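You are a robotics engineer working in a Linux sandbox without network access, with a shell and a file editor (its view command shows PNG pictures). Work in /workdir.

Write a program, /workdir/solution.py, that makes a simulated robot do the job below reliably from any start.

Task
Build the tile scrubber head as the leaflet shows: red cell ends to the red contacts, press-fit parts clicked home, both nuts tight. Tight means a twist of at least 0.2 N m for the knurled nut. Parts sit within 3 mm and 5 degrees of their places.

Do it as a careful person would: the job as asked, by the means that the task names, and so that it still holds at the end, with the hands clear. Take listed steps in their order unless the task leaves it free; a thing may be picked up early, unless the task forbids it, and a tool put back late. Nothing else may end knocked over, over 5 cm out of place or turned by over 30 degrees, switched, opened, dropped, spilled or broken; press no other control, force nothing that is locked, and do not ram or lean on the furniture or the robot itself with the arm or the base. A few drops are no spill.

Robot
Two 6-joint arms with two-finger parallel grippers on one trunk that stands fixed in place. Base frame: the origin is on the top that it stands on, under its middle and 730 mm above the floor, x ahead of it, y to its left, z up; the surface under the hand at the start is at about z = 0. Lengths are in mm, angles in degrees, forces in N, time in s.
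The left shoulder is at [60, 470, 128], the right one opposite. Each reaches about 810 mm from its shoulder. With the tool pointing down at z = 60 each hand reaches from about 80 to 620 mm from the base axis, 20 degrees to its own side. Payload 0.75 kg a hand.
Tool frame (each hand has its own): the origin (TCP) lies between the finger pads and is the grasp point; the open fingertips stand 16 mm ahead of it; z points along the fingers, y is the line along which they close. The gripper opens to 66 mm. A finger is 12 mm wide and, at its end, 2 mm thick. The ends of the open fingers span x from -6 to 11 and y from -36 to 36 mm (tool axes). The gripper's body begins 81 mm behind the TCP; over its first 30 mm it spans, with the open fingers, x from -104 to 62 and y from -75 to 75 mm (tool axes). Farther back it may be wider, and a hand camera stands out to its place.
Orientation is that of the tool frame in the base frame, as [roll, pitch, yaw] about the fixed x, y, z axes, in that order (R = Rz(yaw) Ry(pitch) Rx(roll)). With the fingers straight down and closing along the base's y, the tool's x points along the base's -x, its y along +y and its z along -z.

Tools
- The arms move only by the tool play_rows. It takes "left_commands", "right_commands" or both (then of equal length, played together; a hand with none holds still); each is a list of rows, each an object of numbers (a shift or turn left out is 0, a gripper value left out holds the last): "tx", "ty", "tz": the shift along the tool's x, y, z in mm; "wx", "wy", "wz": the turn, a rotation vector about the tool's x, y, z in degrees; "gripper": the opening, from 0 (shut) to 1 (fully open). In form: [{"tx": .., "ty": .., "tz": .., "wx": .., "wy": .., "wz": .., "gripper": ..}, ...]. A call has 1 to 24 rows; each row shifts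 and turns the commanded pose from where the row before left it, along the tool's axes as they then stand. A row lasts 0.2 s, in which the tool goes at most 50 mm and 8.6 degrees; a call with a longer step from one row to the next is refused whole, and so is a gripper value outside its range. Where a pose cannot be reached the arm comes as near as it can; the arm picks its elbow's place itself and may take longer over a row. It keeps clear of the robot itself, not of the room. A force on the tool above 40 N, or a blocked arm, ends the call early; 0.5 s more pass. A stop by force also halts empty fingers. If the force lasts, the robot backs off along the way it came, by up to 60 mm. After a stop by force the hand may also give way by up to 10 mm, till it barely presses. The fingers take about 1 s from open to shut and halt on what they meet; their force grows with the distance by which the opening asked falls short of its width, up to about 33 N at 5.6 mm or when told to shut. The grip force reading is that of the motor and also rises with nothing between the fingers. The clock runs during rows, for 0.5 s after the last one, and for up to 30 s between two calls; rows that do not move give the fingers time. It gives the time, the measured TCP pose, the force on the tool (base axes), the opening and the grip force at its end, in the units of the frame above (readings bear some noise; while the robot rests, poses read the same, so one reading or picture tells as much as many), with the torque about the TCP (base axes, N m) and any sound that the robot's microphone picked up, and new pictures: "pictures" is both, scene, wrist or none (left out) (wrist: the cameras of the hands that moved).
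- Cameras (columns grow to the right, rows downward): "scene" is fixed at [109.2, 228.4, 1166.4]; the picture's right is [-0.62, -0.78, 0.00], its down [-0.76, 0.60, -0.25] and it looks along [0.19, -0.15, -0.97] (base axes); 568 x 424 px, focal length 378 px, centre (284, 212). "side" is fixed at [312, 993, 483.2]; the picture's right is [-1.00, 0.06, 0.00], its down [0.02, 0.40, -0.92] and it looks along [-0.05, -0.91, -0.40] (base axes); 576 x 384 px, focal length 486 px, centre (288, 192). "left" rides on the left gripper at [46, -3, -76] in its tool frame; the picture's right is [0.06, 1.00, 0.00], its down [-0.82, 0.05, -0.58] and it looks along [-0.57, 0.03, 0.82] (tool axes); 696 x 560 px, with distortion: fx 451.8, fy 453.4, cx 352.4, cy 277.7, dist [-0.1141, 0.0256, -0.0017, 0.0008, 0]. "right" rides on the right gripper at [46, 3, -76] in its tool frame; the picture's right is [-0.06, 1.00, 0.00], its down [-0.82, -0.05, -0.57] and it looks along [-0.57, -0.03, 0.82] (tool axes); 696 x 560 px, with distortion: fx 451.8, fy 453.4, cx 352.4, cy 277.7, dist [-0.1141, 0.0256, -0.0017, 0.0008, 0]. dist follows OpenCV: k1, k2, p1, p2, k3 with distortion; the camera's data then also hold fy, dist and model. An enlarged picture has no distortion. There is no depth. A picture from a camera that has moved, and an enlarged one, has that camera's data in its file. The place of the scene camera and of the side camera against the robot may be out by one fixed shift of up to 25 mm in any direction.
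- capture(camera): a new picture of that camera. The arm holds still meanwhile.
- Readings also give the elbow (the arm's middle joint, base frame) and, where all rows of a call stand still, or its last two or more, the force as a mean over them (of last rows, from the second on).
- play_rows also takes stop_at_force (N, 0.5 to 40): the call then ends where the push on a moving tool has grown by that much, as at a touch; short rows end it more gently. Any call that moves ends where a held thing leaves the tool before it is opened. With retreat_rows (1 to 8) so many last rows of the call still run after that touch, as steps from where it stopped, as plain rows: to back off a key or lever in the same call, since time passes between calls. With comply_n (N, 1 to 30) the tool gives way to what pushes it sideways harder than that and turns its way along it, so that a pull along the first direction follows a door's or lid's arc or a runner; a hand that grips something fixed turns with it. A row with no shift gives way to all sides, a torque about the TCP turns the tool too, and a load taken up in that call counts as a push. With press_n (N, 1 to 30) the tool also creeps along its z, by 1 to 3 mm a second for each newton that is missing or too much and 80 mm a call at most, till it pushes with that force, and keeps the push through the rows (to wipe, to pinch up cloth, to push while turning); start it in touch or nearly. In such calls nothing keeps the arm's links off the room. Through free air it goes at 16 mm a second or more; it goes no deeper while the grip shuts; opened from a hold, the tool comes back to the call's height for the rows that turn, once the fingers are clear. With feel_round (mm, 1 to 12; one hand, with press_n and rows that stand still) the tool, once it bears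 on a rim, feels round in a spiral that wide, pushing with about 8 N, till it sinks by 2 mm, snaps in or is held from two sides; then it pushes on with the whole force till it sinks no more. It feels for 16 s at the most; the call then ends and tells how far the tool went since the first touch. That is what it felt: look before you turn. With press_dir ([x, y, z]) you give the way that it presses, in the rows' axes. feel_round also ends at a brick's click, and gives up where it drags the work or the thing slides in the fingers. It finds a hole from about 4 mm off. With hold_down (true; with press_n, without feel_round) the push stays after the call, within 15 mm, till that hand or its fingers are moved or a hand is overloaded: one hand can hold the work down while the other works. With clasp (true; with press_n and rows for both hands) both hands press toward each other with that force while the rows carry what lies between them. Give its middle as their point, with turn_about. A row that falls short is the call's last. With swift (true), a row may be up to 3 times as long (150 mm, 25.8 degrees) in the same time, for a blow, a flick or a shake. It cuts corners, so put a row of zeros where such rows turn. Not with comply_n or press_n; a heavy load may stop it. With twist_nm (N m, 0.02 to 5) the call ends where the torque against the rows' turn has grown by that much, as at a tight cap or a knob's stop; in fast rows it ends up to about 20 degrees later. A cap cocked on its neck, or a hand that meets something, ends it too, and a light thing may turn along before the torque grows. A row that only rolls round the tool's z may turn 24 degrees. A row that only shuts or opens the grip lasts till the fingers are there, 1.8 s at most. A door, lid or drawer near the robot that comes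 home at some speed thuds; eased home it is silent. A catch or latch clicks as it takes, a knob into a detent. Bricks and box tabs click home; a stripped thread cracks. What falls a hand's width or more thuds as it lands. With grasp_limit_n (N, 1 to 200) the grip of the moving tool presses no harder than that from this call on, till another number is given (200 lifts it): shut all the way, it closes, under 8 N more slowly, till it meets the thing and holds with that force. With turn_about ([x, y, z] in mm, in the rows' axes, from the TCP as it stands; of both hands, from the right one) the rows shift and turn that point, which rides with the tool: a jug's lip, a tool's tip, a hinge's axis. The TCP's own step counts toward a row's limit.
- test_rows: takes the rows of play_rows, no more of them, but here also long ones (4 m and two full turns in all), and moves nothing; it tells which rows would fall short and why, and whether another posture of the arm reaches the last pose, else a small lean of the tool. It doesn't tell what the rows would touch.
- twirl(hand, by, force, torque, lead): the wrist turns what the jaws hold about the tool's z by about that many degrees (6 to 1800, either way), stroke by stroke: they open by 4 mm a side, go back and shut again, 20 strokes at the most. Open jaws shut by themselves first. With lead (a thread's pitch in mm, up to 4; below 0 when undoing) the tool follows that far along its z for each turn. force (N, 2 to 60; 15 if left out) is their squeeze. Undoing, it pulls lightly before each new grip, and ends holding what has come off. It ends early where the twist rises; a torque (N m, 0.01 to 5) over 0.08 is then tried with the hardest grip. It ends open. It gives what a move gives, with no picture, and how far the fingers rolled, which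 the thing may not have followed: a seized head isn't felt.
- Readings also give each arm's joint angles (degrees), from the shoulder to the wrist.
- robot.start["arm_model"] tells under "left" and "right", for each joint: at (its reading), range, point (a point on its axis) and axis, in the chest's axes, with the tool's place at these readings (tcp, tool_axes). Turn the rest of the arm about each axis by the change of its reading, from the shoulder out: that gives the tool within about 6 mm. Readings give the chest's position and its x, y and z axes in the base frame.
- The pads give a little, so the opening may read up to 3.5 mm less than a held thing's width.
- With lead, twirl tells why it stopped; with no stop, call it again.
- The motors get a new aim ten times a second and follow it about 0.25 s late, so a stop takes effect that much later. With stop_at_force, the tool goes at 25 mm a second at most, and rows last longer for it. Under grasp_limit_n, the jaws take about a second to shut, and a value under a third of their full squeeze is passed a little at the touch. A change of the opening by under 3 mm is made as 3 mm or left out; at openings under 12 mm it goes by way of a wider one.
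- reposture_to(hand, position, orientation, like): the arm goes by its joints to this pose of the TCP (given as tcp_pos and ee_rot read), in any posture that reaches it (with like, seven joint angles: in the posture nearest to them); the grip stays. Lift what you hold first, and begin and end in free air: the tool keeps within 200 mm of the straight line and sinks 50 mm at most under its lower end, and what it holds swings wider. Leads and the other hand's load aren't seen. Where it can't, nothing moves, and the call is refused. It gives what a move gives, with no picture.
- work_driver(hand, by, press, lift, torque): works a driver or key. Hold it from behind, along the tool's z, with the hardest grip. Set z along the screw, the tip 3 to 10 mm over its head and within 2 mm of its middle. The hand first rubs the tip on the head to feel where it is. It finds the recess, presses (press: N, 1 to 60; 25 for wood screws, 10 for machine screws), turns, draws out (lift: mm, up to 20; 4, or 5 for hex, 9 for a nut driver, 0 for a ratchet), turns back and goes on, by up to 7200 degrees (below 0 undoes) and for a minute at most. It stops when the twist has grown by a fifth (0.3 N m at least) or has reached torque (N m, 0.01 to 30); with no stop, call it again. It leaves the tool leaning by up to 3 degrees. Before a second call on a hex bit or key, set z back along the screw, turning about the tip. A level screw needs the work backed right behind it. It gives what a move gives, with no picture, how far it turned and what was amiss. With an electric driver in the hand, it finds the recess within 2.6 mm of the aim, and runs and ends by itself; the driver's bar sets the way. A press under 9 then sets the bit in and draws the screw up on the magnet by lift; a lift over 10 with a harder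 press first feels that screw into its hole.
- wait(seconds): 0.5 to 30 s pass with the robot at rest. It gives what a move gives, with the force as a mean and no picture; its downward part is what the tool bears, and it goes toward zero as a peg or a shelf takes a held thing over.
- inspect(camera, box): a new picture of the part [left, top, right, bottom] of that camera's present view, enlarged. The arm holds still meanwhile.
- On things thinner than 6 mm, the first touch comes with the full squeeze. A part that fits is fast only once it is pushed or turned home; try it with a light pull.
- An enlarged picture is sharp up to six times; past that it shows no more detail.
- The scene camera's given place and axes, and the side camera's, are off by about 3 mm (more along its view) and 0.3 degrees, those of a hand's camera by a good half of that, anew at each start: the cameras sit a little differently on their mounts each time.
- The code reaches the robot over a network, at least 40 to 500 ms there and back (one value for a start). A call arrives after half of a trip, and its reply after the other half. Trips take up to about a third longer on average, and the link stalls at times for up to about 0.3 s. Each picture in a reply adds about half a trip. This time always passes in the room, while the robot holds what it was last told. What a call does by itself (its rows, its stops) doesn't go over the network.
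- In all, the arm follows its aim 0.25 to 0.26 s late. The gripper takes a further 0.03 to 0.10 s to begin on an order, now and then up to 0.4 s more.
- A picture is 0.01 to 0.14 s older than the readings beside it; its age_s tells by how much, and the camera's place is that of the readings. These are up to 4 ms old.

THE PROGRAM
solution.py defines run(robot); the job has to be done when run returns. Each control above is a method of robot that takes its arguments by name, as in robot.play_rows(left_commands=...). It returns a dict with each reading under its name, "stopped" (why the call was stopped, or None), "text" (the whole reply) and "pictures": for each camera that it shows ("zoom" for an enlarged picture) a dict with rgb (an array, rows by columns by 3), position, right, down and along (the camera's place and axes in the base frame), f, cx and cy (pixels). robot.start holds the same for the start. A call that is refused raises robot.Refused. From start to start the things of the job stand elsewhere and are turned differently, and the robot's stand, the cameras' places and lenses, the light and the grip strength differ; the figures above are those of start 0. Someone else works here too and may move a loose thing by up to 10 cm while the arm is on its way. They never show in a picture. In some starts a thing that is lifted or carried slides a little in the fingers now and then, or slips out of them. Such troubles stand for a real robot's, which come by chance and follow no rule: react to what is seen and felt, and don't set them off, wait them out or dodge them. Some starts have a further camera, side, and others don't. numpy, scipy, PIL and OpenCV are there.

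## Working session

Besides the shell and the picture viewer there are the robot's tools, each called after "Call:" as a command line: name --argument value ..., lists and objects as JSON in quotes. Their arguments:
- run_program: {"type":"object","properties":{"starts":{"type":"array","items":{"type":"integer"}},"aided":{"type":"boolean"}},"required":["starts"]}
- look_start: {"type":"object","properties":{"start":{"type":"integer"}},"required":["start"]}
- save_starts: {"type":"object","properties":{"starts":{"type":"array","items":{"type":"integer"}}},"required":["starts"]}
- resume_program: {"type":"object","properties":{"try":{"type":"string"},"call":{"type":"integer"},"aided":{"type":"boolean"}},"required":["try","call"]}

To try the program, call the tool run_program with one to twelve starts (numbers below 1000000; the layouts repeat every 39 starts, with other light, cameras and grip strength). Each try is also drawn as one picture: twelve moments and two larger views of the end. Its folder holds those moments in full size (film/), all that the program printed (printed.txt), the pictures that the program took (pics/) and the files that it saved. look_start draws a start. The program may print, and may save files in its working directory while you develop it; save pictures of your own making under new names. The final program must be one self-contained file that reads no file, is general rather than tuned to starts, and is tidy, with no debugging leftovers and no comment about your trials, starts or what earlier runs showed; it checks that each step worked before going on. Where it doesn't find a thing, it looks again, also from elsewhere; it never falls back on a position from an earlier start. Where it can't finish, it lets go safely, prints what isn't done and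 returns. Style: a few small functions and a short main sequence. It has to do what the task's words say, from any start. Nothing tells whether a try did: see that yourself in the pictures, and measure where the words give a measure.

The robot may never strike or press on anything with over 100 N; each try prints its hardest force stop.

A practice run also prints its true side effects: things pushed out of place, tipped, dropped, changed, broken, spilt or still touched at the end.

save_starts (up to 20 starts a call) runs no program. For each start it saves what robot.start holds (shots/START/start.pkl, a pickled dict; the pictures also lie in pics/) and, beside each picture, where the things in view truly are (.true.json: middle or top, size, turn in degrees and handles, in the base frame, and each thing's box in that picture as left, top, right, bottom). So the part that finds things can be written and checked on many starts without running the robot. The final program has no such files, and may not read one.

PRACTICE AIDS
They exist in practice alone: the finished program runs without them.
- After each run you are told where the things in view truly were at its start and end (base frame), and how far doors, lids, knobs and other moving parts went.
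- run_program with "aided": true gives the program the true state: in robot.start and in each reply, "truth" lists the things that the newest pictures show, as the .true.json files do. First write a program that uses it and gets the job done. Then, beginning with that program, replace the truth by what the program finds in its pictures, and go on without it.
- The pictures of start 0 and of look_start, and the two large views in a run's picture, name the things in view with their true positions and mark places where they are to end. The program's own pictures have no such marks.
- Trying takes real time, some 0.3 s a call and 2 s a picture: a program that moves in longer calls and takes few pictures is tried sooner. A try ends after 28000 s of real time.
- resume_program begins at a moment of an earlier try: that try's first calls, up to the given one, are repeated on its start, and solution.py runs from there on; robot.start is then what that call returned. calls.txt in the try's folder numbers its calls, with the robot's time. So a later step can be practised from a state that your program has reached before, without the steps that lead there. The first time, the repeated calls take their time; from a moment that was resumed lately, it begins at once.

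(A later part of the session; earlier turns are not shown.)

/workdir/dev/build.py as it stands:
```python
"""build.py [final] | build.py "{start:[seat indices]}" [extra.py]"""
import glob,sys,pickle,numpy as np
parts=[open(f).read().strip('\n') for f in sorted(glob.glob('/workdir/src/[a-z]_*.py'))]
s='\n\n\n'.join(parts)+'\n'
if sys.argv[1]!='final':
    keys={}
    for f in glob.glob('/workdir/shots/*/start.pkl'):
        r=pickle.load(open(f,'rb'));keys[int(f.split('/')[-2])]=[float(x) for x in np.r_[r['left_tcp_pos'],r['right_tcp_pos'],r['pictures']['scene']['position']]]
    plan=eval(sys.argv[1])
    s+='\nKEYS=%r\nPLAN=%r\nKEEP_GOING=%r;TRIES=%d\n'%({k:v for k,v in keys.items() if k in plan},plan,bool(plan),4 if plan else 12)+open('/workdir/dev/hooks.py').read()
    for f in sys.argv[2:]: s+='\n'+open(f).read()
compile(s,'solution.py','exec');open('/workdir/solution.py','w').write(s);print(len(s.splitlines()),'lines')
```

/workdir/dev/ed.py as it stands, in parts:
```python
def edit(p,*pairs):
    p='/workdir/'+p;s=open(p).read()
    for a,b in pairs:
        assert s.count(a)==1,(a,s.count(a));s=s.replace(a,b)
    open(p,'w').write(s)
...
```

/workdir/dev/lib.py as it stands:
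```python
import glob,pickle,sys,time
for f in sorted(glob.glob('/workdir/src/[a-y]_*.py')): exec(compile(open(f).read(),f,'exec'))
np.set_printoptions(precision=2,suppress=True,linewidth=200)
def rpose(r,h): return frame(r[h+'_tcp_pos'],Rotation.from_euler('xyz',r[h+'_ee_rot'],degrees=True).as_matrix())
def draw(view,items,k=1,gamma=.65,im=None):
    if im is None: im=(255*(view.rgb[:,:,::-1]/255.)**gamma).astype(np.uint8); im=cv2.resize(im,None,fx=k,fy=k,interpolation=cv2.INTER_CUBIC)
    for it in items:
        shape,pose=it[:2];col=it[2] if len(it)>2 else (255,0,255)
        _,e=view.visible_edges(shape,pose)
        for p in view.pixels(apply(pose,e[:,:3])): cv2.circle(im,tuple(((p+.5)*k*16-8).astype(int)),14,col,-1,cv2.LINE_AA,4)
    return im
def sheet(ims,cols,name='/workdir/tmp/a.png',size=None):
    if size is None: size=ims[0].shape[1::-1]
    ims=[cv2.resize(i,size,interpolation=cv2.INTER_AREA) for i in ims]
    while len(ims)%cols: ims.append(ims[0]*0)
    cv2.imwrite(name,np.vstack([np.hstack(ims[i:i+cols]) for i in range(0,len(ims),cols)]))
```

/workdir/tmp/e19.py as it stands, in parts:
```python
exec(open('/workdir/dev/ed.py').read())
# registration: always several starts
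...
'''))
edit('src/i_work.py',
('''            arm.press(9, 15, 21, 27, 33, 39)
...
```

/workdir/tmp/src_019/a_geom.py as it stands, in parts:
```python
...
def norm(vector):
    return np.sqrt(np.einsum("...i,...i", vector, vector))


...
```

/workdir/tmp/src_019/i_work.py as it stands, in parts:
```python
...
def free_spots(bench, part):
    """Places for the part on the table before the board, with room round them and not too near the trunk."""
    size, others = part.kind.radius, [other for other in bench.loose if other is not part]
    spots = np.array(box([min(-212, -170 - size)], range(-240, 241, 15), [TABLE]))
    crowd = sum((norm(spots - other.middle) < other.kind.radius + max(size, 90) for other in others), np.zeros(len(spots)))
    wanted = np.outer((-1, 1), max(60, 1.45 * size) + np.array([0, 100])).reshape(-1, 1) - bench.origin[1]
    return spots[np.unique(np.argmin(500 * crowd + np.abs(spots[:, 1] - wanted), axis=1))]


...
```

```bash
cd /workdir; cat src/h_bench.py src/z_main.py | head -600
```

```text
# ---------------------------------------------------------------- the bench: what is where

def blocks(*boxes):
    shape = Shape()
    for corners in boxes:
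        shape.solid(corners)
    return shape


BOARD = blocks(box((-160, 168.5), (-449, 449), (TABLE, 0)), *(box((k * 74, k * 85), (-103, 103), (0, 10)) for k in (-1, 1)),
               *(box((-58, 58), (k * 121, k * 131), (0, 10)) for k in (-1, 1)),
               *(box((-134, -110), (k * 60 - 34, k * 60 + 34), (0, 4.1)) for k in (-1, 1)))
BOARD.line((-150, 449.5, 0), (160, 449.5, 0)).line((-150, -449.5, 0), (160, -449.5, 0))
LEAFLET = blocks(box((168, 360), (-222, 222), [TABLE]) + box((253, 360), (-222, 222), [133]) + box([360], (-222, 222), [320]))
CLOTH = box((185, 360), (335, 530), (TABLE, 8))
FENCES = blocks(CLOTH, box((285, 360), (-700, 700), (TABLE, 900)), box((-520, 360), (-700, -603), (TABLE, 900)))
SURROUNDS = blocks(CLOTH, box((215, 330), (-700, 700), (TABLE, 0)), box((-400, 330), (-700, -598), (TABLE, 0)),
                   box((-400, 330), (602, 700), (TABLE - 1, TABLE)))
BOARD_POINTS = np.array(box(range(-150, 160, 20), range(-440, 450, 20), [0.0]))
BENCH_POINTS = np.array(box(range(-310, 211, 20), range(-600, 601, 20), [5.0]))
KIN = [[PLATE], [RING], [DISC], [LOCK], [DRIVE], [CELL], [IDLER], [MODULE], [MOTOR], [NUT, FUSE, PINION]]  # alike in colour
OUTLOOKS = np.array([(0, 0, 0), (-100, 520, 0), (80, 500, 0), (90, 260, 0), (-150, 260, 0), (-200, 0, 0), (120, -20, 0), (-150, -260, 0),
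                     (90, -260, 0), (80, -480, 0), (-100, -500, 0)], float)
STILL = np.zeros((6, 6))
SEEN = 0.42  # the share of its edges from which on a part counts as seen


def variance(shift, angle):
    return np.linalg.inv(firmness(shift, angle))


class Part:
    def __init__(self, kind, pose):
        self.kind, self.pose = kind, pose

    @property
    def middle(self):
        return apply(self.pose, self.kind.middle)

    @property
    def in_housing(self):
        return (np.abs(self.middle[:2]) < (73, 120)).all()


def pieces(parts):
    return [(part.kind.rough, part.pose) for part in parts]


def realigned(view, pose, shift):
    """The pose, swung about the camera till it has moved by that many pixels."""
    eye, swing = view.pose[:3, 3], turn(np.degrees(view.pose[:3, :3] @ [-shift[1], shift[0], 0] / view.focal[0]))
    return frame(eye + swing @ (pose[:3, 3] - eye), swing @ pose[:3, :3])


def enlarged(robot, scene, points, fineness=1.4):
    """One picture of the part of the scene around these points, pieced together from enlargements."""
    zoom = min(6.0, fineness / scene.scale_at(points.mean(axis=0)))
    pixels = np.clip(scene.pixels(points), 0, scene.size - 1)
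    low, high, tile = np.floor(pixels.min(axis=0)), pixels.max(axis=0) + 1, np.floor(scene.size / zoom)
    canvas = np.zeros((*np.ceil((high - low) * zoom).astype(int)[::-1], 3), np.uint8)
    centre = (scene.centre + 0.5 - low) * zoom
    for cell in np.unique((pixels - low) // (tile - 2), axis=0):
        corner = np.minimum(low + cell * (tile - 2), scene.size - tile)
        piece = robot.inspect(camera="scene", box=[*map(int, corner), *map(int, corner + tile)])["pictures"]["zoom"]
        k = zoom * scene.focal[0] / piece["f"]
        shift = centre - k * np.array([piece["cx"], piece["cy"]]) + 0.5 * (k - 1)
        cv2.warpAffine(piece["rgb"], np.c_[k * np.eye(2), shift], canvas.shape[1::-1], canvas, borderMode=cv2.BORDER_TRANSPARENT)
    return dict(rgb=canvas, f=zoom * scene.focal[0], cx=centre[0], cy=centre[1])


def rough_housing(scene):
    """The housing's place in the base frame: where its teal rim covers the least red."""
    places = np.array(box(range(220, 580, 5), range(-300, 300, 5), [-TABLE]))
    rim = np.array(box((-71, 71), range(-110, 111, 20), [RIM]) + box(range(-60, 61, 20), (-118, 118), [RIM]))
    return frame(places[sum(scene.tones_at(places + point)[:, 1] for point in rim).argmin()])


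def leaflet_place(view):
    """Where the leaflet stands behind the board: the lightest stretch of its width."""
    places = np.arange(-450, 451, 5)
    lightness = view.tones_at(np.array([[(x, y, 0) for x in range(174, 200)] for y in places]))[..., 0].max(axis=1)
    return frame((0, places[42 + np.convolve(lightness, np.ones(85), "valid").argmax()], 0))


def red_ends(view):
    """For each cell holder, the side (along y) of its red contact."""
    contacts = np.array([[[(x + dx, y + end * 35.2, DECK + 16.6) for dx in range(-5, 6)] for end in (-1, 1)] for x, y in CRADLES])
    return 2 * view.tones_at(contacts)[..., 1].mean(axis=2).argmax(axis=1) - 1


def identify(view, kinds, wanted, floor, around, ignored, phantoms):
    """Those of the wanted parts (kinds alike in colour) that a view shows; a look that proved false before counts for less."""
    spots, on_table = [], lambda point: -310 < point[0] < 210 and abs(point[1]) < 600
    for kind in filter(wanted.count, kinds):
        for fit in locate(view, kind, floor, on_table, around, ignored, len(wanted) + 3):
            middle = apply(fit.pose, kind.middle)
            fit.merit -= 0.3 * (fit.score < SEEN) + 0.4 * sum(part.kind is kind and norm(part.middle - middle) < 25 for part in phantoms)
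            spot = next((spot for place, spot in spots if norm(place[:2] - middle[:2]) < 1.2 * min(kind.radius, 45)), None)
            if spot is None:
                spots.append((middle, {kind: fit}))
            else:
                spot.setdefault(kind, fit)
    merits = np.array([[spot[kind].merit if kind in spot else 0 for _, spot in spots] for kind in wanted])
    pairs = zip(*linear_sum_assignment(np.maximum(merits, 0.7), maximize=True))
    return [Part(wanted[row], spots[column][1][wanted[row]].pose) for row, column in pairs if merits[row, column] > 0.7]


def heading_to(arm, point):
    """The turn about the vertical that points from the arm's shoulder to a point."""
    return rz(math.degrees(math.atan2(*(point + arm.origin - shoulder(arm.hand))[1::-1])))


class Bench:
    """The arms, the housing with what is fitted to it, and the loose parts."""

    def __init__(self, robot):
        self.seats, self.loose, self.phantoms, self.sounds, self.tones = [], [], [], [], {}
        self.robot, self.arms = robot, [Arm(robot, hand, self.sounds) for hand in SIDE]
        self.busy = self.origin = self.leaflet = self.scene = self.scene_pose = self.first_tones = None
        self.last_setback = np.zeros(3)

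    @property
    def fitted(self):
        return [seat.part for seat in self.seats if seat.part]

    def assembly(self, without=None):
        return Group([(HOUSING, np.eye(4)), *((part.kind.core, part.pose) for part in self.fitted if part is not without)])

    def floor(self, parts=None):
        """What a loose part can lie on, or all that is fixed together with these parts."""
        parts = [part for part in self.loose if part.kind is PLATE] if parts is None else parts
        return Terrain([(BOARD, np.eye(4)), *self.assembly().pieces, *pieces(parts)])

    def grounds(self, without=None):
        """For each arm, all that it has to clear."""
        common = Terrain([(FENCES, np.eye(4)), self.leaflet], self.floor([part for part in self.loose if part is not without]))
        grounds = {}
        for arm in self.arms:
            at = shoulder(arm.hand)[:2]
            robot = Shape().turned([(42, 0, 0), (42, 900, 0)]).turned([(100, 0, 0), (100, 22, 0), (70, 22, 0), (70, 175, 0)], at)
            robot.solid(box((-200, 100), (arm.side * 110, arm.side * 700), (0, 600)))
            grounds[arm] = Ground(Terrain([(robot, frame(-self.origin))], common))
        return grounds

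    def use(self, arm):
        """Parks the other arm, or both. A stop upsets the aims of both arms, so after one both start afresh from there."""
        astray = any(each.astray for each in self.arms)
        if self.busy and (astray or self.busy is not arm):
            self.busy.travel(self.grounds()[self.busy].roomy, PARK, look=False)
        for each in self.arms * astray:
            each.reposture(PARK)
        self.busy = arm

    # -- the scene camera

    def scene_view(self, points):
        return View(enlarged(self.robot, self.scene, points), self.scene_pose, board=self.tones.get("scene"))

    def find_housing(self):
        """Sets the world's origin at the housing and lists its seats; gives a view of the whole bench."""
        picture = self.robot.capture(camera="scene")["pictures"]["scene"]
        self.scene_pose = inv(rough_housing(View(picture))) @ camera_pose(picture)
        self.scene = View(picture, self.scene_pose)
        view = self.scene_view(BENCH_POINTS)
        starts = [frame(view.on_plane(view.pixels(np.zeros(3)) + shift, 0)[0]) for _, shift in best_shifts(view, HOUSING, np.eye(4), 60, 3, 3)]
        stiffness = firmness(25, (0.3, 0.3, 3))
        fit = max((refine(view, HOUSING, start, start, stiffness, (6, 4, 3, 2, 2, 2)) for start in starts), key=lambda fit: fit.score)
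        if fit.score < 0.35:
            raise Setback("the housing is not to be seen")
        both = Group([(HOUSING, np.eye(4)), (BOARD, np.eye(4))])
        self.scene_pose = view.pose = inv(refine(view, both, fit.pose, fit.pose, stiffness, (12, 8, 6, 4, 3, 2, 2)).pose) @ view.pose
        self.origin = np.r_[(camera_pose(picture) @ inv(view.pose))[:2, 3], -TABLE]
        for arm in self.arms:
            arm.origin = self.origin
        self.first_tones, view.board = view.coarse(), self.tones.setdefault("scene", view.commonest_tone(BOARD_POINTS))
        self.leaflet, self.seats = (LEAFLET, leaflet_place(view)), leaflet_steps(red_ends(view))
        return view

    def survey(self):
        """Parks the arms and finds anew all loose parts, but for those known to lie in the housing."""
        self.use(None)
        view, place = self.scene_view(BENCH_POINTS) if self.seats else self.find_housing(), np.eye(4)
        fit = refine(view, self.assembly(), place, place, firmness((2.5, 2.5, 0.1), (0.02, 0.02, 0.5)), (8, 6, 4, 3, 2, 2))
        if fit.score > 0.35:
            self.scene_pose = view.pose = inv(fit.pose) @ view.pose
        stand = Shape().turned([(125, 0, 0), (125, 70, 0)])
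        stands = [(stand, frame(shoulder(hand) * (1, 1, 0) - self.origin)) for hand in SIDE]
        changed = cv2.resize(cv2.dilate(np.uint8(norm(view.coarse() - self.first_tones) > 0.25), np.ones((3, 3))), view.size) > 0
        self.loose = [part for part in self.loose if part.in_housing]
        self.spot_parts(view, KIN, 10 * UP, view.covered([*stands, (SURROUNDS, place), self.leaflet]) | view.covered([(HOUSING, place)]) & ~changed)

    def watch(self, arm):
        """Learns where the arm truly is from its load in the scene camera's picture, which tells little of heights."""
        kind, pose = arm.load.kind, arm.tool() @ arm.hold
        view = self.scene_view(apply(pose, 1.15 * kind.corners))
        view.screens = [(Shape().turned([(50, -400, 0), (50, 0, 0)]), arm.tool(), 0)]
        stiffness = np.linalg.inv(arm.doubt(pose) + variance(0.3, 0.2)) + firmness((99, 99, 0.05), (0.05, 0.05, 99))
        starts = [pose, *(realigned(view, pose, shift) for _, shift in best_shifts(view, kind.shape, pose, 12, 2, 2))]
        fit = max((refine(view, kind.shape, start, pose, stiffness, (5, 3, 2, 2)) for start in starts), key=lambda fit: fit.evidence)
        if fit.score < 0.25:
            raise Setback("the scene camera does not show the part in the hand")
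        arm.learn(Fit(pose, information=fit.information), fit.pose, STILL)

    def missing(self, kinds):
        have = collections.Counter(part.kind for part in self.loose + self.fitted)
        return list((collections.Counter(seat.kind for seat in self.seats if seat.kind in kinds) - have).elements())

    def spot_parts(self, view, groups, around, ignored):
        """Adds those missing parts of these groups that the view shows outside the ignored pixels."""
        for kinds in filter(self.missing, groups):
            floor, tray = self.floor(), PLATE.rough if "grey" in kinds[0].colours else BUSHES
            taken = view.covered((tray if part.kind is PLATE else part.kind.rough, part.pose) for part in self.loose + self.fitted)
            for part in identify(view, kinds, self.missing(kinds), floor, around, ignored | taken, self.phantoms):
                flat = resting(part.kind, part.pose, floor)
                if flat is None:
                    part.pose = grounded(view, part.kind, part.pose[None], floor)[0]
                else:
                    flat, level = posed(part.kind, part.middle, flat[None, :3, :3]), apply(flat, part.kind.corners)[:, 2].min()
                    part.pose = grounded(view, part.kind, flat, level=level)[0]
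                self.loose.append(part)

    # -- the hands' cameras

    def hand_view(self, arm):
        view = View(arm.picture(), arm.tool() @ arm.mount, arm.fingers(), self.tones.get(arm.hand))
        if arm.load:
            view.screens.append((arm.load.kind.rough, arm.tool() @ arm.hold, 2.5))
        return view

    def register(self, arm, view, without=None):
        """Learns where the arm truly is from the assembly in its picture; False if that is not to be seen."""
        assembly, place = self.assembly(without), np.eye(4)
        stiffness = np.linalg.inv(arm.doubt(place))
        fit = refine(view, assembly, place, place, stiffness, (10, 6, 4, 3, 2))
        for reach, yaws in [(24, [0]), (72, [0])] + [(140, range(-12, 13, 3))] * (arm.hand not in self.tones):
            if fit.score < 0.55 or reach == 24:
                places = [(score, realigned(view, turned, shift)) for turned in (frame(rotation=rz(yaw)) for yaw in yaws)
                          for score, shift in best_shifts(view, assembly, turned, reach, 4, 3)]
                starts = [pose for _, pose in sorted(places, key=lambda place: -place[0])[:2 + len(yaws)]]
                fits = [refine(view, assembly, start, place, stiffness, reaches) for start in starts for reaches in ((16, 12, 8, 8, 5, 3, 2), (6, 4, 3, 2))]
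                fit = max([fit, *fits], key=lambda fit: fit.evidence - 3 * gap(place, fit.pose) @ stiffness @ gap(place, fit.pose))
        if fit.score < 0.4 or fit.evidence < 15:
            return False
        before = arm.tool()
        arm.learn(fit, place, STILL)
        view.move(arm.tool() @ inv(before))
        return True

    def calibrate(self, arm):
        """Shows the housing to a hand's camera from several sides."""
        self.use(arm)
        ground, seen = self.grounds()[arm], 0
        for x, y, tilt, lean, spin in ((-50, 70, 15, 0, 0), (-10, 60, 15, 20, 70), (-50, 40, 15, -20, -70), (-70, 90, 10, 0, 20)):
            point = np.array([x, -arm.side * y, 170])
            arm.travel(ground.roomy, arm.solve(frame(point, heading_to(arm, point) @ rx(lean) @ ry(180 - tilt) @ rz(spin))), OPEN)
            view = self.hand_view(arm)
            if self.register(arm, view):
                self.tones.setdefault(arm.hand, view.commonest_tone(BOARD_POINTS))
                seen += 1
            if seen == 3:
                return
        if not seen:
            raise Setback(f"the {arm.hand} hand does not see the housing")

    def overlook(self, point, distance):
        """Points a hand's camera at a place from that far above, or as near to it as a hand can get; gives the arm."""
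        options = []
        for (arm, ground), share in itertools.product(self.grounds().items(), (1, 0.8, 0.5)):
            cameras = [frame(share * point, heading_to(arm, share * point) @ ry(180 - tilt) @ rz(90)) for tilt in range(-10, 50, 5)]
            tools = np.array(cameras) @ frame(-distance * UP) @ inv(arm.mount)
            costs = posture_costs(arm, tools) + 5 * tools[:, 2, :3] @ arm.mount[:3, 2] + 99 * (arm.margin(ground.roomy, tools, OPEN) < 20)
            options.append((costs.min() + (arm is not self.busy) + 60 * (1 - share), arm, ground, tools[costs.argmin()]))
        cost, arm, ground, tool = min(options, key=lambda option: option[0])
        if cost > 70:
            raise Setback("no hand can look at the place")
        self.use(arm)
        arm.travel(ground.roomy, arm.solve(tool), OPEN)
        return arm

    def find(self, kind):
        """Sees to it that the loose parts of this kind are known, if need be by looking all over the bench."""
        kinds = next(kinds for kinds in KIN if kind in kinds)
        if self.busy and (kind is PLATE or self.missing([kind])):
            self.survey()
        for point in [self.last_setback, *OUTLOOKS]:
            if self.missing([kind]):
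                view = self.hand_view(self.overlook(point, 280))
                self.loose = [part for part in self.loose if not (part.kind in kinds and view.shows(part.middle[None], 110)[0])]
                self.spot_parts(view, [kinds], apply(view.pose, 280 * UP), False)
        if not any(part.kind is kind for part in self.loose):
            raise Setback("the part is nowhere to be seen")

    def sight(self, arm, part, thorough):
        """Measures a loose part anew with a hand's camera; False if it is not there."""
        kind, view = part.kind, self.hand_view(arm)
        others = [other for other in self.loose if other is not part]
        floor, like = self.floor([other for other in others if other.kind is PLATE]), view.likeness(kind.colours)
        if part.in_housing:
            self.register(arm, view)
            view.screens.append((self.assembly(), np.eye(4), -0.3))
        fits = [track(view, kind, like, part.pose[None], 12 if thorough else 6, firmness(3, 3))]
        seen = lambda fit: fit.score > SEEN - 0.09 * (fit.merit > 1.05) and fit.merit > 0.75 * thorough
        best = lambda: max(fits, key=lambda fit: fit.merit + seen(fit))
        if thorough:
            fits.append(recognise(view, kind, like, part.middle, floor))
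        if thorough and best().score < 0.55:
            fits.append(recognise(view, kind, like, part.middle, floor, track))
        if thorough and (best().merit < 1 or not seen(best())):
            kindred = [other for other in others + self.fitted if any(kind in kinds and other.kind in kinds for kinds in KIN)]
            fits += locate(view, kind, floor, lambda point: norm(point - part.middle) < 130, part.middle, view.covered(pieces(kindred)))
        if not seen(best()):
            return False
        part.pose = best().pose
        flat = None if part.in_housing else resting(kind, part.pose, floor)
        if flat is not None:
            spread = variance((10, 10, 0.4), (0.3, 0.3, 10))
            part.pose = arm.learn(refine(view, kind.shape, part.pose, flat, np.linalg.inv(arm.doubt(flat) + spread), (3, 2)), flat, spread)
        return True
# ---------------------------------------------------------------- the job

def fit_part(bench, seat):
    """Does one step of the leaflet."""
    inside = bench.missing([seat.kind]) or any(part.kind is seat.kind and part.in_housing for part in bench.loose)
    if not seat.tried:
        bench.sounds.clear()
    elif inside and not seat.part and not (bench.busy and bench.busy.load):
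        confirm(bench, bench.overlook(seat.pose[:3, 3] + seat.depth * UP, 190), seat)
    if not seat.part:
        bring(bench, seat)
    if seat.clicks and not bench.arms[0].clicked:
        tamp(bench, seat)
    if seat.kind is NUT:
        screw_down(bench, seat)


def recover(bench, keep):
    """After a setback, lifts the busy hand clear. Unless it is to keep a part that it holds, it lets go and the bench is looked over anew."""
    for arm in bench.arms:
        arm.spread, arm.astray = arm.spread + np.diag(JOLT ** 2), True
    arm = bench.busy
    if arm:
        bench.last_setback = arm.tool()[:3, 3] * (1, 1, 0)
        if arm.load:
            lift(bench, arm)
        else:
            arm.let_go(arm.width + 8, 45)
        bench.use(arm)
        if arm.load and keep:
            return
        if arm.load:
            put_back(bench, arm)
    bench.survey()


def withdraw(bench):
    """Parks both arms, with nothing in their hands."""
    if bench.busy and bench.busy.load:
        recover(bench, keep=False)
    bench.use(None)


def persist(bench, step, *details, tries=12):
    """Does a step, and after a setback tries it again; False if it never works."""
    for attempt in range(tries):
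        try:
            if attempt:
                recover(bench, keep=attempt % 2)
            step(bench, *details)
            return True
        except (Setback, bench.robot.Refused, ValueError, IndexError, cv2.error) as trouble:
            print(f"Setback: {trouble}")
    return False


def run(robot):
    bench = Bench(robot)
    ready = persist(bench, Bench.survey) and all(persist(bench, Bench.calibrate, arm) for arm in bench.arms)
    undone = list(itertools.dropwhile(lambda seat: ready and persist(bench, fit_part, seat), bench.seats))
    persist(bench, withdraw)
    if undone or not ready:
        print("Not done:", ", ".join(seat.kind.name for seat in undone) or "the whole job")
    else:
        print("All parts are fitted and both nuts are tight.")
```

```bash
cd /workdir; cat tmp/t22.py | head -60; cat dev/mc.py | head -80; cat tmp/t15.py | head -50
```

```text
exec(open('/workdir/tmp/t15.py').read())
R,e,b,part=world(sys.argv[1],int(sys.argv[2]));b.leaflet=LEAFLET,frame((0,float(sys.argv[3]) if len(sys.argv)>3 else 0,0))
seat=next(s for s in b.seats if s.kind is part.kind and not s.part);K=part.kind
route=Route(seat,b.grounds(part),free_spots(b,part));print(part.middle,part.pose[:3,2],b.origin)
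print([(p.kind.name,p.middle.round()) for p in b.loose if p is not part and norm(p.middle-part.middle)<120])
print('pick',route.pick(part.pose)[0])
for name,grips in (('square',route.grips),('slanted',slanted(route.grips))):
  for a in b.arms:
    G=route.grounds[a];T=(part.pose@K.spins[:,None]@grips.poses).reshape(-1,4,4);W=np.tile(grips.widths,len(K.spins))
    u=(T[:,2,2]<-.46)&(np.abs(T[:,2,1])<.36);T,W=T[u],W[u];own=Terrain([(K.rough,part.pose)]).grown(2)
    o=np.minimum(headroom(own,T,FINGER_POINTS,W+12),headroom(own,T,BODY_POINTS))>-.3
    p=np.isfinite(posture_costs(a,T));p2=np.isfinite(posture_costs(a,frame(30*UP)@T));f=headroom(G.tight,T,FINGER_POINTS,W+10);bo=headroom(G.roomy,T,BODY_POINTS)
    print(name,a.hand,len(T),'own',o.sum(),'post',(o&p).sum(),'above',(o&p&p2).sum(),'fing',(o&p&p2&(f>-.3)).sum(),'body',(o&p&p2&(bo>-.3)).sum(),'all',(o&p&p2&(bo>-.3)&(f>-.3)).sum())
    m=o&(f>-.3)&(bo>-.3)
    if m.any():
        q=a.solve(T[m]);i=np.argsort(-np.minimum(q-LOWEST,HIGHEST-q).min(axis=1))[:3];print('    clear:',m.sum(),[(q[k].round(),W[m][k],round(180-tilt_of(T[m][k]))) for k in i])
    m=o&p&p2&(f>-.3)
    if m.any(): i=np.argsort(-bo[m])[:3];print('    body:',[(a.solve(T[m][k]).round(),round(float(bo[m][k])),W[m][k],round(180-tilt_of(T[m][k]))) for k in i])
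held,lying=route.onward();a=b.arms[0];print('spots',free_spots(b,part),'lying',np.isfinite(lying).sum(),len(lying),[np.isfinite(h).sum() for h in held.values()])
for sl in (0,1):
  (c,),(sp,)=route.costs(a,part.pose[None],slack=sl);i=np.flatnonzero(np.isfinite(c));print('square slack',sl,i,c[i],held[a][i],[np.isfinite(route.tables[a][:,k]).sum() for k in i])
(c,),(sp,)=route.costs(a,part.pose[None],slanted(route.grips),slack=1);i=np.unique(np.flatnonzero(np.isfinite(c))//len(SLANTS));print(i,held[a][i])
print([ (np.isfinite(lying[k:k+len(s)]).sum(),len(s)) for k,s in zip(np.cumsum([0]+[len(s) for s in route.stages]),route.stages)])
"""planner Monte Carlo: mc.py seatidx[,..] n [v]"""
__name__='x'
exec(open('/workdir/dev/ev.py').read())
R=Run('018:25')
def bench_for(origin,idx,rng):
    b=Bench.__new__(Bench);b.arms=[];b.origin=np.array(origin,float);b.loose=[];b.seats=leaflet_steps([rng.choice([-1,1]),rng.choice([-1,1])])
    for s in b.seats[:idx]: s.part=Part(s.kind,s.pose)
    b.leaflet=LEAFLET,np.eye(4)
    for h in SIDE:
        a=Arm.__new__(Arm);a.hand=h;a.side=SIDE[h];a.errors=np.r_[rng.normal(0,1,9)*LASTING*[.8,.8,.8,.8,.8,.8,.2,.2,.5],np.zeros(6)];a.origin=b.origin;a.joints=PARK;a.mount=R.mounts[h];a.load=None;a.width=66;b.arms.append(a)
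    return b
def lay(kind,xy,rot,b):
    p=posed(kind,np.r_[xy,0],rot[None])[0];return shifted(p,(support(kind,p,b.floor())-apply(p,kind.corners)[:,2].min())*UP)
def flat_of(kind,pose,b):
    up=pose[2,:3];best=None
    for rest in kind.rests:
        across=rest[2,:2]*np.sign(rest[2,:2]@up[:2]) if kind.boxy else unit(up[:2])*norm(rest[2,:2]);own=np.r_[across,rest[2,2]]
        if best is None or own@up>best@up: best=own
    return turn(np.degrees(np.cross(pose[:3,:3]@best,UP)))@pose[:3,:3]
def trial(b,seat,part,rng,routes):
    log=[];total=0
    for attempt in range(3):
        route=make_route(b,seat,part,routes)
        for k in range(5):
            cost,arm,tool,width=route.pick(part.pose)
            if not np.isfinite(cost): log.append('NOPICK');return log
            h=squared(part.kind,inv(nudged(tool,rng.normal(0,1,6)*[1,1,1,1.5,1.5,1.5]))@part.pose);arm.hold=shifted(h,(0,squared(part.kind,inv(tool)@part.pose)[1,3]-h[1,3],0));arm.width=width-1
            try: placing,final=route.place(arm)
            except Setback: log.append('%s%.0f NOPLACE'%(arm.hand[0],180-tilt_of(tool)));break
            log.append('%s%.0f(w%.0f c%.0f)>%s%.0f'%(arm.hand[0],180-tilt_of(tool),width,cost,'SEAT' if final else 'T%.0f/'%tilt_of(placing),180-tilt_of(placing@inv(arm.hold))))
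            if final: return log
            part.pose=lay(part.kind,apply(placing,part.kind.middle)[:2]+rng.normal(0,3.5,2),rz(rng.normal(0,4))@flat_of(part.kind,placing,b),b)
    return log
def make_route(b,seat,part,routes):
    spot=free_spots(b,part);key=np.array(spot).tobytes()
    if key not in routes: routes[key]=Route(seat,b.grounds(part),spot)
    routes[key].visits[:]=0
    return routes[key]
if sys.argv[0].endswith('mc.py'):
  for idx in map(int,sys.argv[1].split(',')):
    rng=np.random.default_rng(idx);tally=collections.defaultdict(collections.Counter);t=time.time()
    for origin in [(395,5,17),(395,-45,17),(345,-45,17),(345,5,17)]:
        b=bench_for(origin,idx,rng);seat=b.seats[idx];kind=seat.kind;routes={}
        for n in range(int(sys.argv[2])):
            for ri,rest in enumerate(kind.rests):
                xy=np.array([rng.uniform(-145,145),rng.choice([-1,1])*rng.uniform(150+kind.radius,425)])
                if rng.random()<.25: xy[1]=np.sign(xy[1])*rng.uniform(475,520)
                elif rng.random()<.3 and kind.radius<30: xy=np.array([rng.choice([-1,1])*rng.uniform(105+kind.radius,155),rng.uniform(-140,140)])
                if norm(xy+origin[:2]-shoulder('left')[:2])<170 or norm(xy+origin[:2]-shoulder('right')[:2])<170 or (xy[0]>130 and xy[1]>300): continue
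                part=Part(kind,lay(kind,xy,rz(rng.uniform(0,360))@rest,b));b.loose=[part];p0=part.middle
                log=trial(b,seat,part,rng,routes);ok='SEAT' in log[-1]
                tally[ri][len(log) if ok else 'FAIL']+=1;tally[ri]['np']+=sum('NOPLACE' in l for l in log)
                if 'v' in sys.argv and (not ok or len(log)>3 or 'NOPL' in str(log)) or 'vv' in sys.argv: print(origin[:2],ri,p0.round(),' '.join(log)[:230])
    print(kind.name,{k:dict(v) for k,v in tally.items()},'%.0fs'%(time.time()-t),flush=True)
__name__='x'
exec(open('/workdir/dev/ev.py').read())
def world(name,call):
    R=Run(name);e=[e for e in R.events if e['tag']=='sight' and e['call']<=call][-1]
    b=Bench.__new__(Bench);b.arms=[];b.origin=e['origin'];b.loose=[Part(KINDS[n],p) for n,p in e['loose']];b.seats=leaflet_steps([-1,-1])
    for s,(n,p) in zip(b.seats,e['fitted']): s.part=Part(KINDS[n],p)
    b.leaflet=LEAFLET,np.eye(4)
    for h in SIDE:
        a=Arm.__new__(Arm);a.hand=h;a.side=SIDE[h];ee=[x for x in R.events if x['hand']==h and x['call']<=call][-1];a.errors=ee['errors'];a.origin=e['origin'];a.joints=ee['joints'];a.mount=R.mounts[h];a.load=None;a.width=66;b.arms.append(a)
    part=Part(KINDS[e['items'][0][0]],e['items'][0][1]);b.loose.append(part)
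    return R,e,b,part
if sys.argv[0].endswith('t15.py'):
    R,e,b,part=world('018:28',150);print(part.middle,tilt_of(part.pose),b.origin)
    seat=b.seats[7];route=Route(seat,b.grounds(part),free_spot(b,part));print('spot',route.spot)
    for a in b.arms:
        c,_=route.costs(a,part.pose[None]);c=c[0];print(a.hand,'pickable',np.isfinite(c).sum(),'final',np.isfinite(route.final[a]).sum(),'onward',np.isfinite(route.onward[0][a]).sum(),'of',len(c))
    print(route.onward[1].round())
```

```bash
cd /workdir; cat dev/hooks.py | head -150; cat dev/ev.py | head -100
```

```text
# ======== development hooks
import pickle,time,traceback
np.set_printoptions(precision=1,suppress=True,linewidth=200)
WALL=[];CALLS=[];EVENTS=[];LINES=[];NOW=[0.0];BENCH=[None];SCENES=[]
def say(*a): LINES.append('%4d %6.1f '%(len(CALLS),NOW[0])+' '.join(str(x) for x in a))
class Rec:
    def __init__(s,r): s.r=r;s.start=r.start;s.Refused=r.Refused
    def __getattr__(s,name):
        def call(**k):
            try: r=getattr(s.r,name)(**k)
            except s.Refused as e: say('REFUSED',name,str(e)[:300]);raise
            NOW[0]=r.get('time',NOW[0]);WALL.append(time.time())
            rec={a:b for a,b in r.items() if a!='pictures'};rec['pictures']={c:{a:b for a,b in p.items() if a!='rgb'} for c,p in (r.get('pictures') or {}).items()}
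            CALLS.append((name,k,rec))
            if r.get('stopped'): say('STOPPED',r['stopped'][:90])
            if 'out of reach' in r['text']: say('REACH')
            if r.get('heard'): say('HEARD',r['heard'])
            return r
        return call
def wrap(owner,name,after=None,before=None):
    f=owner[name] if isinstance(owner,dict) else getattr(owner,name)
    def g(*a,**k):
        c=before(*a,**k) if before else None
        try: r=f(*a,**k)
        except Exception as e:
            if not getattr(e,'said',0):
                say('SETBACK in',name,str(e)[:90]);e.said=1
                if not isinstance(e,Setback): say('ERROR',traceback.format_exc()[-900:])
            raise
        if after: after(r,c,*a,**k)
        return r
    if isinstance(owner,dict): owner[name]=g
    else: setattr(owner,name,g)
G=globals();LASTFIT=[None];LASTVIEW=[None]
def ev(tag,arm,view,items,**k):
    EVENTS.append(dict(tag=tag,call=view.call,hand=arm.hand,pose=view.pose.copy(),tool=arm.tool(),width=arm.width,board=view.board,items=[(n,p.copy()) for n,p in items],
      fitted=[(p.kind.name,p.pose.copy()) for p in BENCH[0].fitted],errors=arm.errors.copy(),spread=arm.spread.copy(),joints=arm.joints,origin=arm.origin,**k))
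def _hv(v,c,b,a): v.call=len(CALLS);LASTVIEW[0]=v
wrap(Bench,'hand_view',_hv)
def _sv(v,c,b,points):
    cv2.imwrite('scene_%d.png'%len(CALLS),v.rgb[:,:,::-1]);SCENES.append(dict(call=len(CALLS),f=v.focal[0],cx=v.centre[0]+.5,cy=v.centre[1]+.5,pose=v.pose.copy(),board=v.board))
wrap(Bench,'scene_view',_sv)
wrap(Arm,'learn',lambda r,c,a,fit,*x:LASTFIT.__setitem__(0,fit))
def _reg(r,c,b,a,v,w=None): say('  register',r,'s%.2f e%.0f'%(LASTFIT[0].score,LASTFIT[0].evidence) if r else '',gap(c,a.tool()));ev('register',a,v,[],ok=r,prior=c,load=a.load and (a.load.kind.name,a.tool()@a.hold))
wrap(Bench,'register',_reg,lambda b,a,v,w=None:a.tool())
FITS=[];REFS=[]
for n in ('track','recognise'): wrap(G,n,lambda r,c,*a,**k:FITS.append(r))
wrap(G,'polish',lambda r,c,*a,**k:REFS.append(r))
REF=[];wrap(G,'refine',lambda r,c,*a,**k:(REF.append(r),REF.__delitem__(slice(0,-4))))
def _watch(r,c,b,a):
    f=max(REF[-3:],key=lambda f:f.evidence);say('  watch s%.2f e%.0f'%(f.score,f.evidence),gap(c,a.tool()@a.hold));SCENES[-1].update(prior=c,fit=f.pose,tool=a.tool())
wrap(Bench,'watch',_watch,lambda b,a:a.tool()@a.hold)
def _sight(r,c,b,a,p,thorough):
    f=max(FITS,key=lambda f:f.merit+(f.score>SEEN));say('  sight',p.kind.name,r,'T' if thorough else '','m%.2f s%.2f'%(f.merit,f.score),'tilt %.0f'%tilt_of(p.pose),p.middle,'moved',p.middle-apply(c[0],p.kind.middle),'turned %.0f'%(tilt_of(p.pose)-tilt_of(c[0])),'arm',gap(c[1],a.tool()))
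    ev('sight',a,LASTVIEW[0],[(p.kind.name,p.pose)],ok=r,prior=c[0],thorough=thorough,loose=[(q.kind.name,q.pose.copy()) for q in b.loose if q is not p])
wrap(Bench,'sight',_sight,lambda b,a,p,thorough:(p.pose.copy(),a.tool(),FITS.clear()))
def _hold(f,c,a,v,*x):
    P=a.tool()@a.hold;say('  hold s%.2f e%.0f'%(f.score,f.evidence),'slid',gap(c,a.hold),'at',P[:3,3],'ax',P[:2,2]*57.3,'F',np.array(a.reply.get(a.hand+'_contact_force')),'w%.1f'%a.width)
    ev('hold',a,v,[(a.load.kind.name,P)],prior=a.tool()@c,score=f.score)
wrap(G,'check_hold',_hold,lambda a,*x:a.hold.copy())
wrap(G,'check_way_round',lambda r,c,a,v:len(a.load.kind.rests)>1 and say('  flipped e%.0f'%REFS[-1].evidence,'FLIP' if c[:3,2]@a.hold[:3,2]<0 else ''),lambda a,v:a.hold.copy())
wrap(G,'approach',lambda r,c,b,p,route:say(' grip',r[0].hand,'w%.0f tooltilt %.0f'%(r[2],180-tilt_of(r[1])),'q',r[0].solve(r[1]).round()))
wrap(Route,'place',lambda r,c,route,a:say(' place','SEAT' if r[1] else 'STAGE tilt %.0f'%tilt_of(r[0]),'tooltilt %.0f'%(180-tilt_of(r[0]@inv(a.hold))),'q',a.solve(r[0]@inv(a.hold)).round()))
wrap(Arm,'stroke',lambda r,c,a,goal,point=(0,0,TIP),*x,**k:say('  stroke from',c,'to',apply(a.tool()-goal,point),gap(goal,a.tool())[3:]),lambda a,goal,point=(0,0,TIP),*x,**k:apply(a.tool()-goal,point))
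wrap(Arm,'dip',lambda r,c,a,depth,push,*x,**k:say('  dip %.1f push %d'%(depth,push),'went',a.tool()[:3,3]-c,'F',np.array(a.reply.get(a.hand+'_contact_force'))),lambda a,*x,**k:a.tool()[:3,3])
wrap(Arm,'let_go',lambda r,c,a,o,rise:say('  let go',o and round(o),'w%.1f'%a.width))
wrap(Arm,'roll',lambda r,c,a,angle,*x,**k:say('  roll %.0f'%angle,'J6 %.1f'%a.joints[5],'tip',apply(a.tool(),(0,0,TIP)),'w%.1f'%a.width,'M %.2f'%a.twist,'F',a.reply.get(a.hand+'_contact_force'),a.reply.get(a.hand+'_finger_force')))
wrap(G,'wiggle',lambda r,c,*x:say('  wiggle'))
wrap(G,'line_up',lambda r,c,*x:say(' lined up h %.1f'%r))
wrap(G,'measure',lambda r,c,*x:say('  off',r))
wrap(Arm,'set_fingers',lambda r,c,a,o:say('  fingers %.0f -> %.1f'%(o,a.width),'tip',apply(a.tool(),(PAD,0,TIP))))
def _seen(p,c,b,a,seat,*x):
    f=max(REFS,key=lambda f:f.evidence);say('  SEEN' if p else '  UNSEEN','s%.2f e%.0f'%(f.score,f.evidence),gap(seat.pose,matched(seat.kind,f.pose,seat.pose)));ev('seated',a,LASTVIEW[0],[(seat.kind.name,f.pose)],seat=seat.pose)
wrap(G,'seen_at',_seen,lambda *a:REFS.clear())
wrap(G,'fit_part',None,lambda b,seat:say('PART',b.seats.index(seat),seat.kind.name,'cpu %.0f'%time.process_time()))
def _survey(r,c,b):
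    say('survey origin',b.origin,'missing',[k.name for g in KIN for k in b.missing(g)],'inside',[p.kind.name for p in b.loose if p.in_housing],'scene moved',c is not None and gap(np.eye(4),c@inv(b.scene_pose)))
    SCENES[-1].update(pose=b.scene_pose,loose=[(p.kind.name,p.pose.copy()) for p in b.loose],fitted=[(p.kind.name,p.pose.copy()) for p in b.fitted])
wrap(Bench,'survey',_survey,lambda b:b.scene_pose)
wrap(Bench,'overlook',lambda r,c,b,p,d:say('overlook',p,d,r.hand))
for n in ('pick','set_down','put_back','recover','enter','slide_home','tamp','insert','bring','screw_down','tighten','sight_nut','lift','withdraw'): wrap(G,n)
wrap(G,'tamp',None,lambda b,s:say(' TAMP'));wrap(G,'housing_moved',lambda r,c,*a:say('  housing moved',r))
wrap(Bench,'calibrate');wrap(Bench,'find')
def _init(r,c,b,robot): BENCH[0]=b
wrap(Bench,'__init__',_init)
_persist=persist;START=[None]
def dump():
    open('trace.txt','w').write('\n'.join(LINES)+'\n')
def persist(bench,step,*d,**k):
    if step is fit_part and PLAN.get(START[0]) is not None and bench.seats.index(d[0]) not in PLAN[START[0]]: return True
    ok=_persist(bench,step,*d,tries=TRIES);dump()
    if not ok: say('GAVE UP')
    if not ok and step is fit_part and KEEP_GOING and bench.seats.index(d[0]) not in (8,9,10):
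        return _persist(bench,lambda b:recover(b,False),tries=2)
    return ok
_run=run
def run(robot):
    key=np.r_[robot.start['left_tcp_pos'],robot.start['right_tcp_pos'],robot.start['pictures']['scene']['position']]
    START[0]=next((s for s,k in KEYS.items() if norm(key-k)<.3),None)
    try: _run(Rec(robot))
    except Exception: say(traceback.format_exc());print(traceback.format_exc()[-600:])
    finally:
        say('END cpu %.0f wall %.0f'%(time.process_time(),WALL[-1]-WALL[0]),[a.lags.round(2).tolist() for a in BENCH[0].arms]);dump()
        pickle.dump(dict(wall=WALL,calls=CALLS,events=EVENTS,scenes=SCENES,truth=robot.start.get('truth'),mounts={a.hand:a.mount for a in BENCH[0].arms}),open('log.pkl','wb'))
exec(open('/workdir/dev/lib.py').read())
import json
KINDS={k.name:k for g in KIN for k in g}
class Run:
    def __init__(s,name):
        s.dir='/workdir/runs/%s_start%s'%tuple(name.split(':'));L=pickle.load(open(s.dir+'/log.pkl','rb'));s.__dict__.update(L)
    def pic(s,call,cam):
        p=dict(s.calls[call-1][2]['pictures'][cam]);k=sum(cam in c[2]['pictures'] for c in s.calls[:call-1])
        f=sorted((int(f.split('/')[-1].split('_')[0]),f) for f in glob.glob('%s/pics/*_%s.png'%(s.dir,cam)) if '/000_' not in f)[k][1];p['rgb']=cv2.imread(f)[:,:,::-1].copy();return p
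    def view(s,e):
        scr=[(sh,e['tool']@frame((0,k*e['width']/2,0)),1.2) for sh,k in zip(FINGERS,(-1,1))]
        v=View(s.pic(e['call'],e['hand']),e['tool']@s.mounts[e['hand']] if e['tag']!='sight' else e['pose'],scr,e['board']);return v
    def assembly(s,e): return Group([(HOUSING,np.eye(4))]+[(KINDS[n].rough,p) for n,p in e['fitted']])
    def true_origin(s):
        c=[t for t in s.truth if t['name']=='battery cell'][0]['centre'];return np.array([round((c[0]+123-45)/50)*50+45,round((c[1]-60-5)/50)*50+5,17.])
    def true(s,e,name,near):
        T=[t for t in s.calls[e['call']-1][2].get('truth',[]) if t['name']==name]
        if not T: return None
        t=dict(min(T,key=lambda t:norm(np.array(t['centre'])-s.true_origin()-near)));t['at']=np.array(t['centre'])-s.true_origin();return t
def crop(v,im,point,half,k):
    x,y=(v.pixels(point)*k).astype(int);h=int(half*k);im=np.pad(im,((2000,2000),(2000,2000),(0,0)));x,y=np.clip([x,y],-1000,2400)+2000
    return im[y-h:y+h,x-h:x+h].copy()
def show(specs,cols=4,size=400,tags=('sight','hold','seated'),full=False):
    ims=[]
    for spec in specs:
        name,calls=spec.rsplit(':',1);R=Run(name)
        for c in map(int,calls.split(',')):
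            E=[e for e in R.events if e['call']==c and e['tag'] in tags] or [e for e in R.events if e['call']==c]
            if not E: continue
            e=E[-1];v=R.view(e);items=[(KINDS[n].shape,p) for n,p in e['items']]
            im=draw(v,items+([(R.assembly(e),np.eye(4),(0,255,0))] if e['tag']!='sight' and full else []),k=2)
            if items and not full:
                K=KINDS[e['items'][0][0]];m=apply(items[0][1],K.middle);im=crop(v,im,m,min(280,1.7*K.radius*v.scale_at(m)),2)
            im=cv2.resize(im,(size,size if not full else size*560//696),interpolation=cv2.INTER_AREA);cv2.putText(im,'%s:%d %s'%(name,c,e['tag']),(4,14),0,.5,(255,255,255));ims.append(im)
    sheet(ims,cols)
if __name__=='__main__':
    a=[x for x in sys.argv[1:] if x!='full'];show(a,*((3,620) if 'full' in sys.argv else (5,360)),full='full' in sys.argv)
```

```bash
cd /workdir; cat > tmp/e1.py <<'E'
exec(open('/workdir/dev/ed.py').read())
edit('src/i_work.py',("""    crowd = sum((norm(spots - other.middle) < other.kind.radius + max(size, 90) for other in others), np.zeros(len(spots)))
""","""    room = np.min([norm(spots - other.middle) - other.kind.radius for other in others] + [np.full(len(spots), 999)], axis=0)
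"""),("np.argmin(500 * crowd + np.abs","np.argmin(500 * (room < size + 20) + 1.5 * np.maximum(0, 90 - room) + np.abs"))
E
python3 tmp/e1.py; python3 dev/build.py "{}"; python3 tmp/t22.py 019:37 26 2>&1 | head -30 | cut -c1-300; ls runs | tail -50 | tr '\n' ' '
```

```text
2257 lines
[136.29  28.61   6.95] [-0.55  0.84  0.  ] [383.7    7.34  17.  ]
[('control module', array([142., -20.,  13.]))]
pick 26.470318308336697
square left 340 own 300 post 36 above 33 fing 4 body 9 all 4
    clear: 42 [(array([ 41.,  51.,  49.,   6.,  59., -22.]), np.int64(20), 22), (array([ 42.,  56.,  37.,   3.,  73., -20.]), np.int64(20), 15), (array([ 42.,  57.,  36.,   3.,  73., -20.]), np.int64(20), 15)]
    body: [(array([ 42.,  56.,  37.,   3.,  73., -20.]), 17, np.int64(20), 15), (array([ 42.,  58.,  32.,   3.,  75., -20.]), 17, np.int64(20), 15), (array([ 42.,  57.,  36.,   3.,  73., -20.]), 13, np.int64(20), 15)]
square right 340 own 300 post 24 above 20 fing 0 body 0 all 0
    clear: 42 [(array([ 53.,  67.,  20., -22., 101., 108.]), np.int64(20), 22), (array([ 51.,  66.,  20., -15.,  99., 107.]), np.int64(20), 15), (array([ 51.,  67.,  20., -15.,  99., 107.]), np.int64(20), 15)]
slanted left 7316 own 5736 post 1223 above 1139 fing 218 body 242 all 97
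    clear: 386 [(array([ 37.,  46.,  61.,  24.,  51., -59.]), np.int64(20), 31), (array([ 37.,  46.,  61.,  24.,  51., -49.]), np.int64(20), 31), (array([ 32.,  47.,  63.,  43.,  52., -68.]), np.int64(20), 42)]
    body: [(array([ 37.,  51.,  48.,  18.,  64., -41.]), 21, np.int64(20), 24), (array([ 38.,  53.,  45.,  17.,  65., -41.]), 21, np.int64(20), 24), (array([ 38.,  54.,  42.,  17.,  67., -40.]), 20, np.int64(20), 24)]
slanted right 7316 own 5736 post 415 above 394 fing 0 body 0 all 0
    clear: 386 [(array([ 55.,  70.,  20., -32., 114., 120.]), np.int64(20), 38), (array([ 56.,  70.,  20., -32., 114., 120.]), np.int64(20), 38), (array([ 54.,  70.,  20., -29., 122., 121.]), np.int64(20), 42)]
spots [[-212. -165.  -17.]
 [-212.  -75.  -17.]
 [-212.   45.  -17.]
 [-212.  150.  -17.]] lying 144 144 [np.int64(593), np.int64(593)]
square slack 0 [486 494 496] [2.26 2.   2.4 ] [23.35 22.63 22.63] [np.int64(20), np.int64(22), np.int64(21)]
square slack 1 [486 494 496 497] [2.26 2.   2.4  3.09] [23.35 22.63 22.63   inf] [np.int64(20), np.int64(22), np.int64(21), np.int64(0)]
[372 374 376 378 379 380 381 382 383 474 476 478 480 482 484 486 487 488 489 490 491 492 494 496 497 620 622 624 626 716 720 722] [22.64 22.64 22.64 23.16   inf 23.16   inf 23.16   inf 26.04 26.03 26.01 24.49 24.49 24.48 23.35   inf 23.35   inf 23.35   inf 22.63 22.63 22.63   inf 23.99 23.99 23.91 2
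[(np.int64(24), 24), (np.int64(48), 48), (np.int64(48), 48), (np.int64(24), 24)]
015_start15 015_start16 015_start17 015_start18 015_start3 015_start5 015_start7 015_start8 016_start1 016_start10 016_start13 016_start14 016_start15 016_start16 016_start17 016_start18 016_start3 016_start5 016_start7 016_start8 017_start1 017_start15 017_start18 017_start3 017_start5 017_start7 018_start20 018_start21 018_start22 018_start23 018_start24 018_start25 018_start26 018_start27 018_start28 018_start29 018_start30 018_start31 019_start32 019_start33 019_start34 019_start35 019_start36 019_start37 019_start38 019_start39 019_start41 019_start43 019_start60 019_start67 
```

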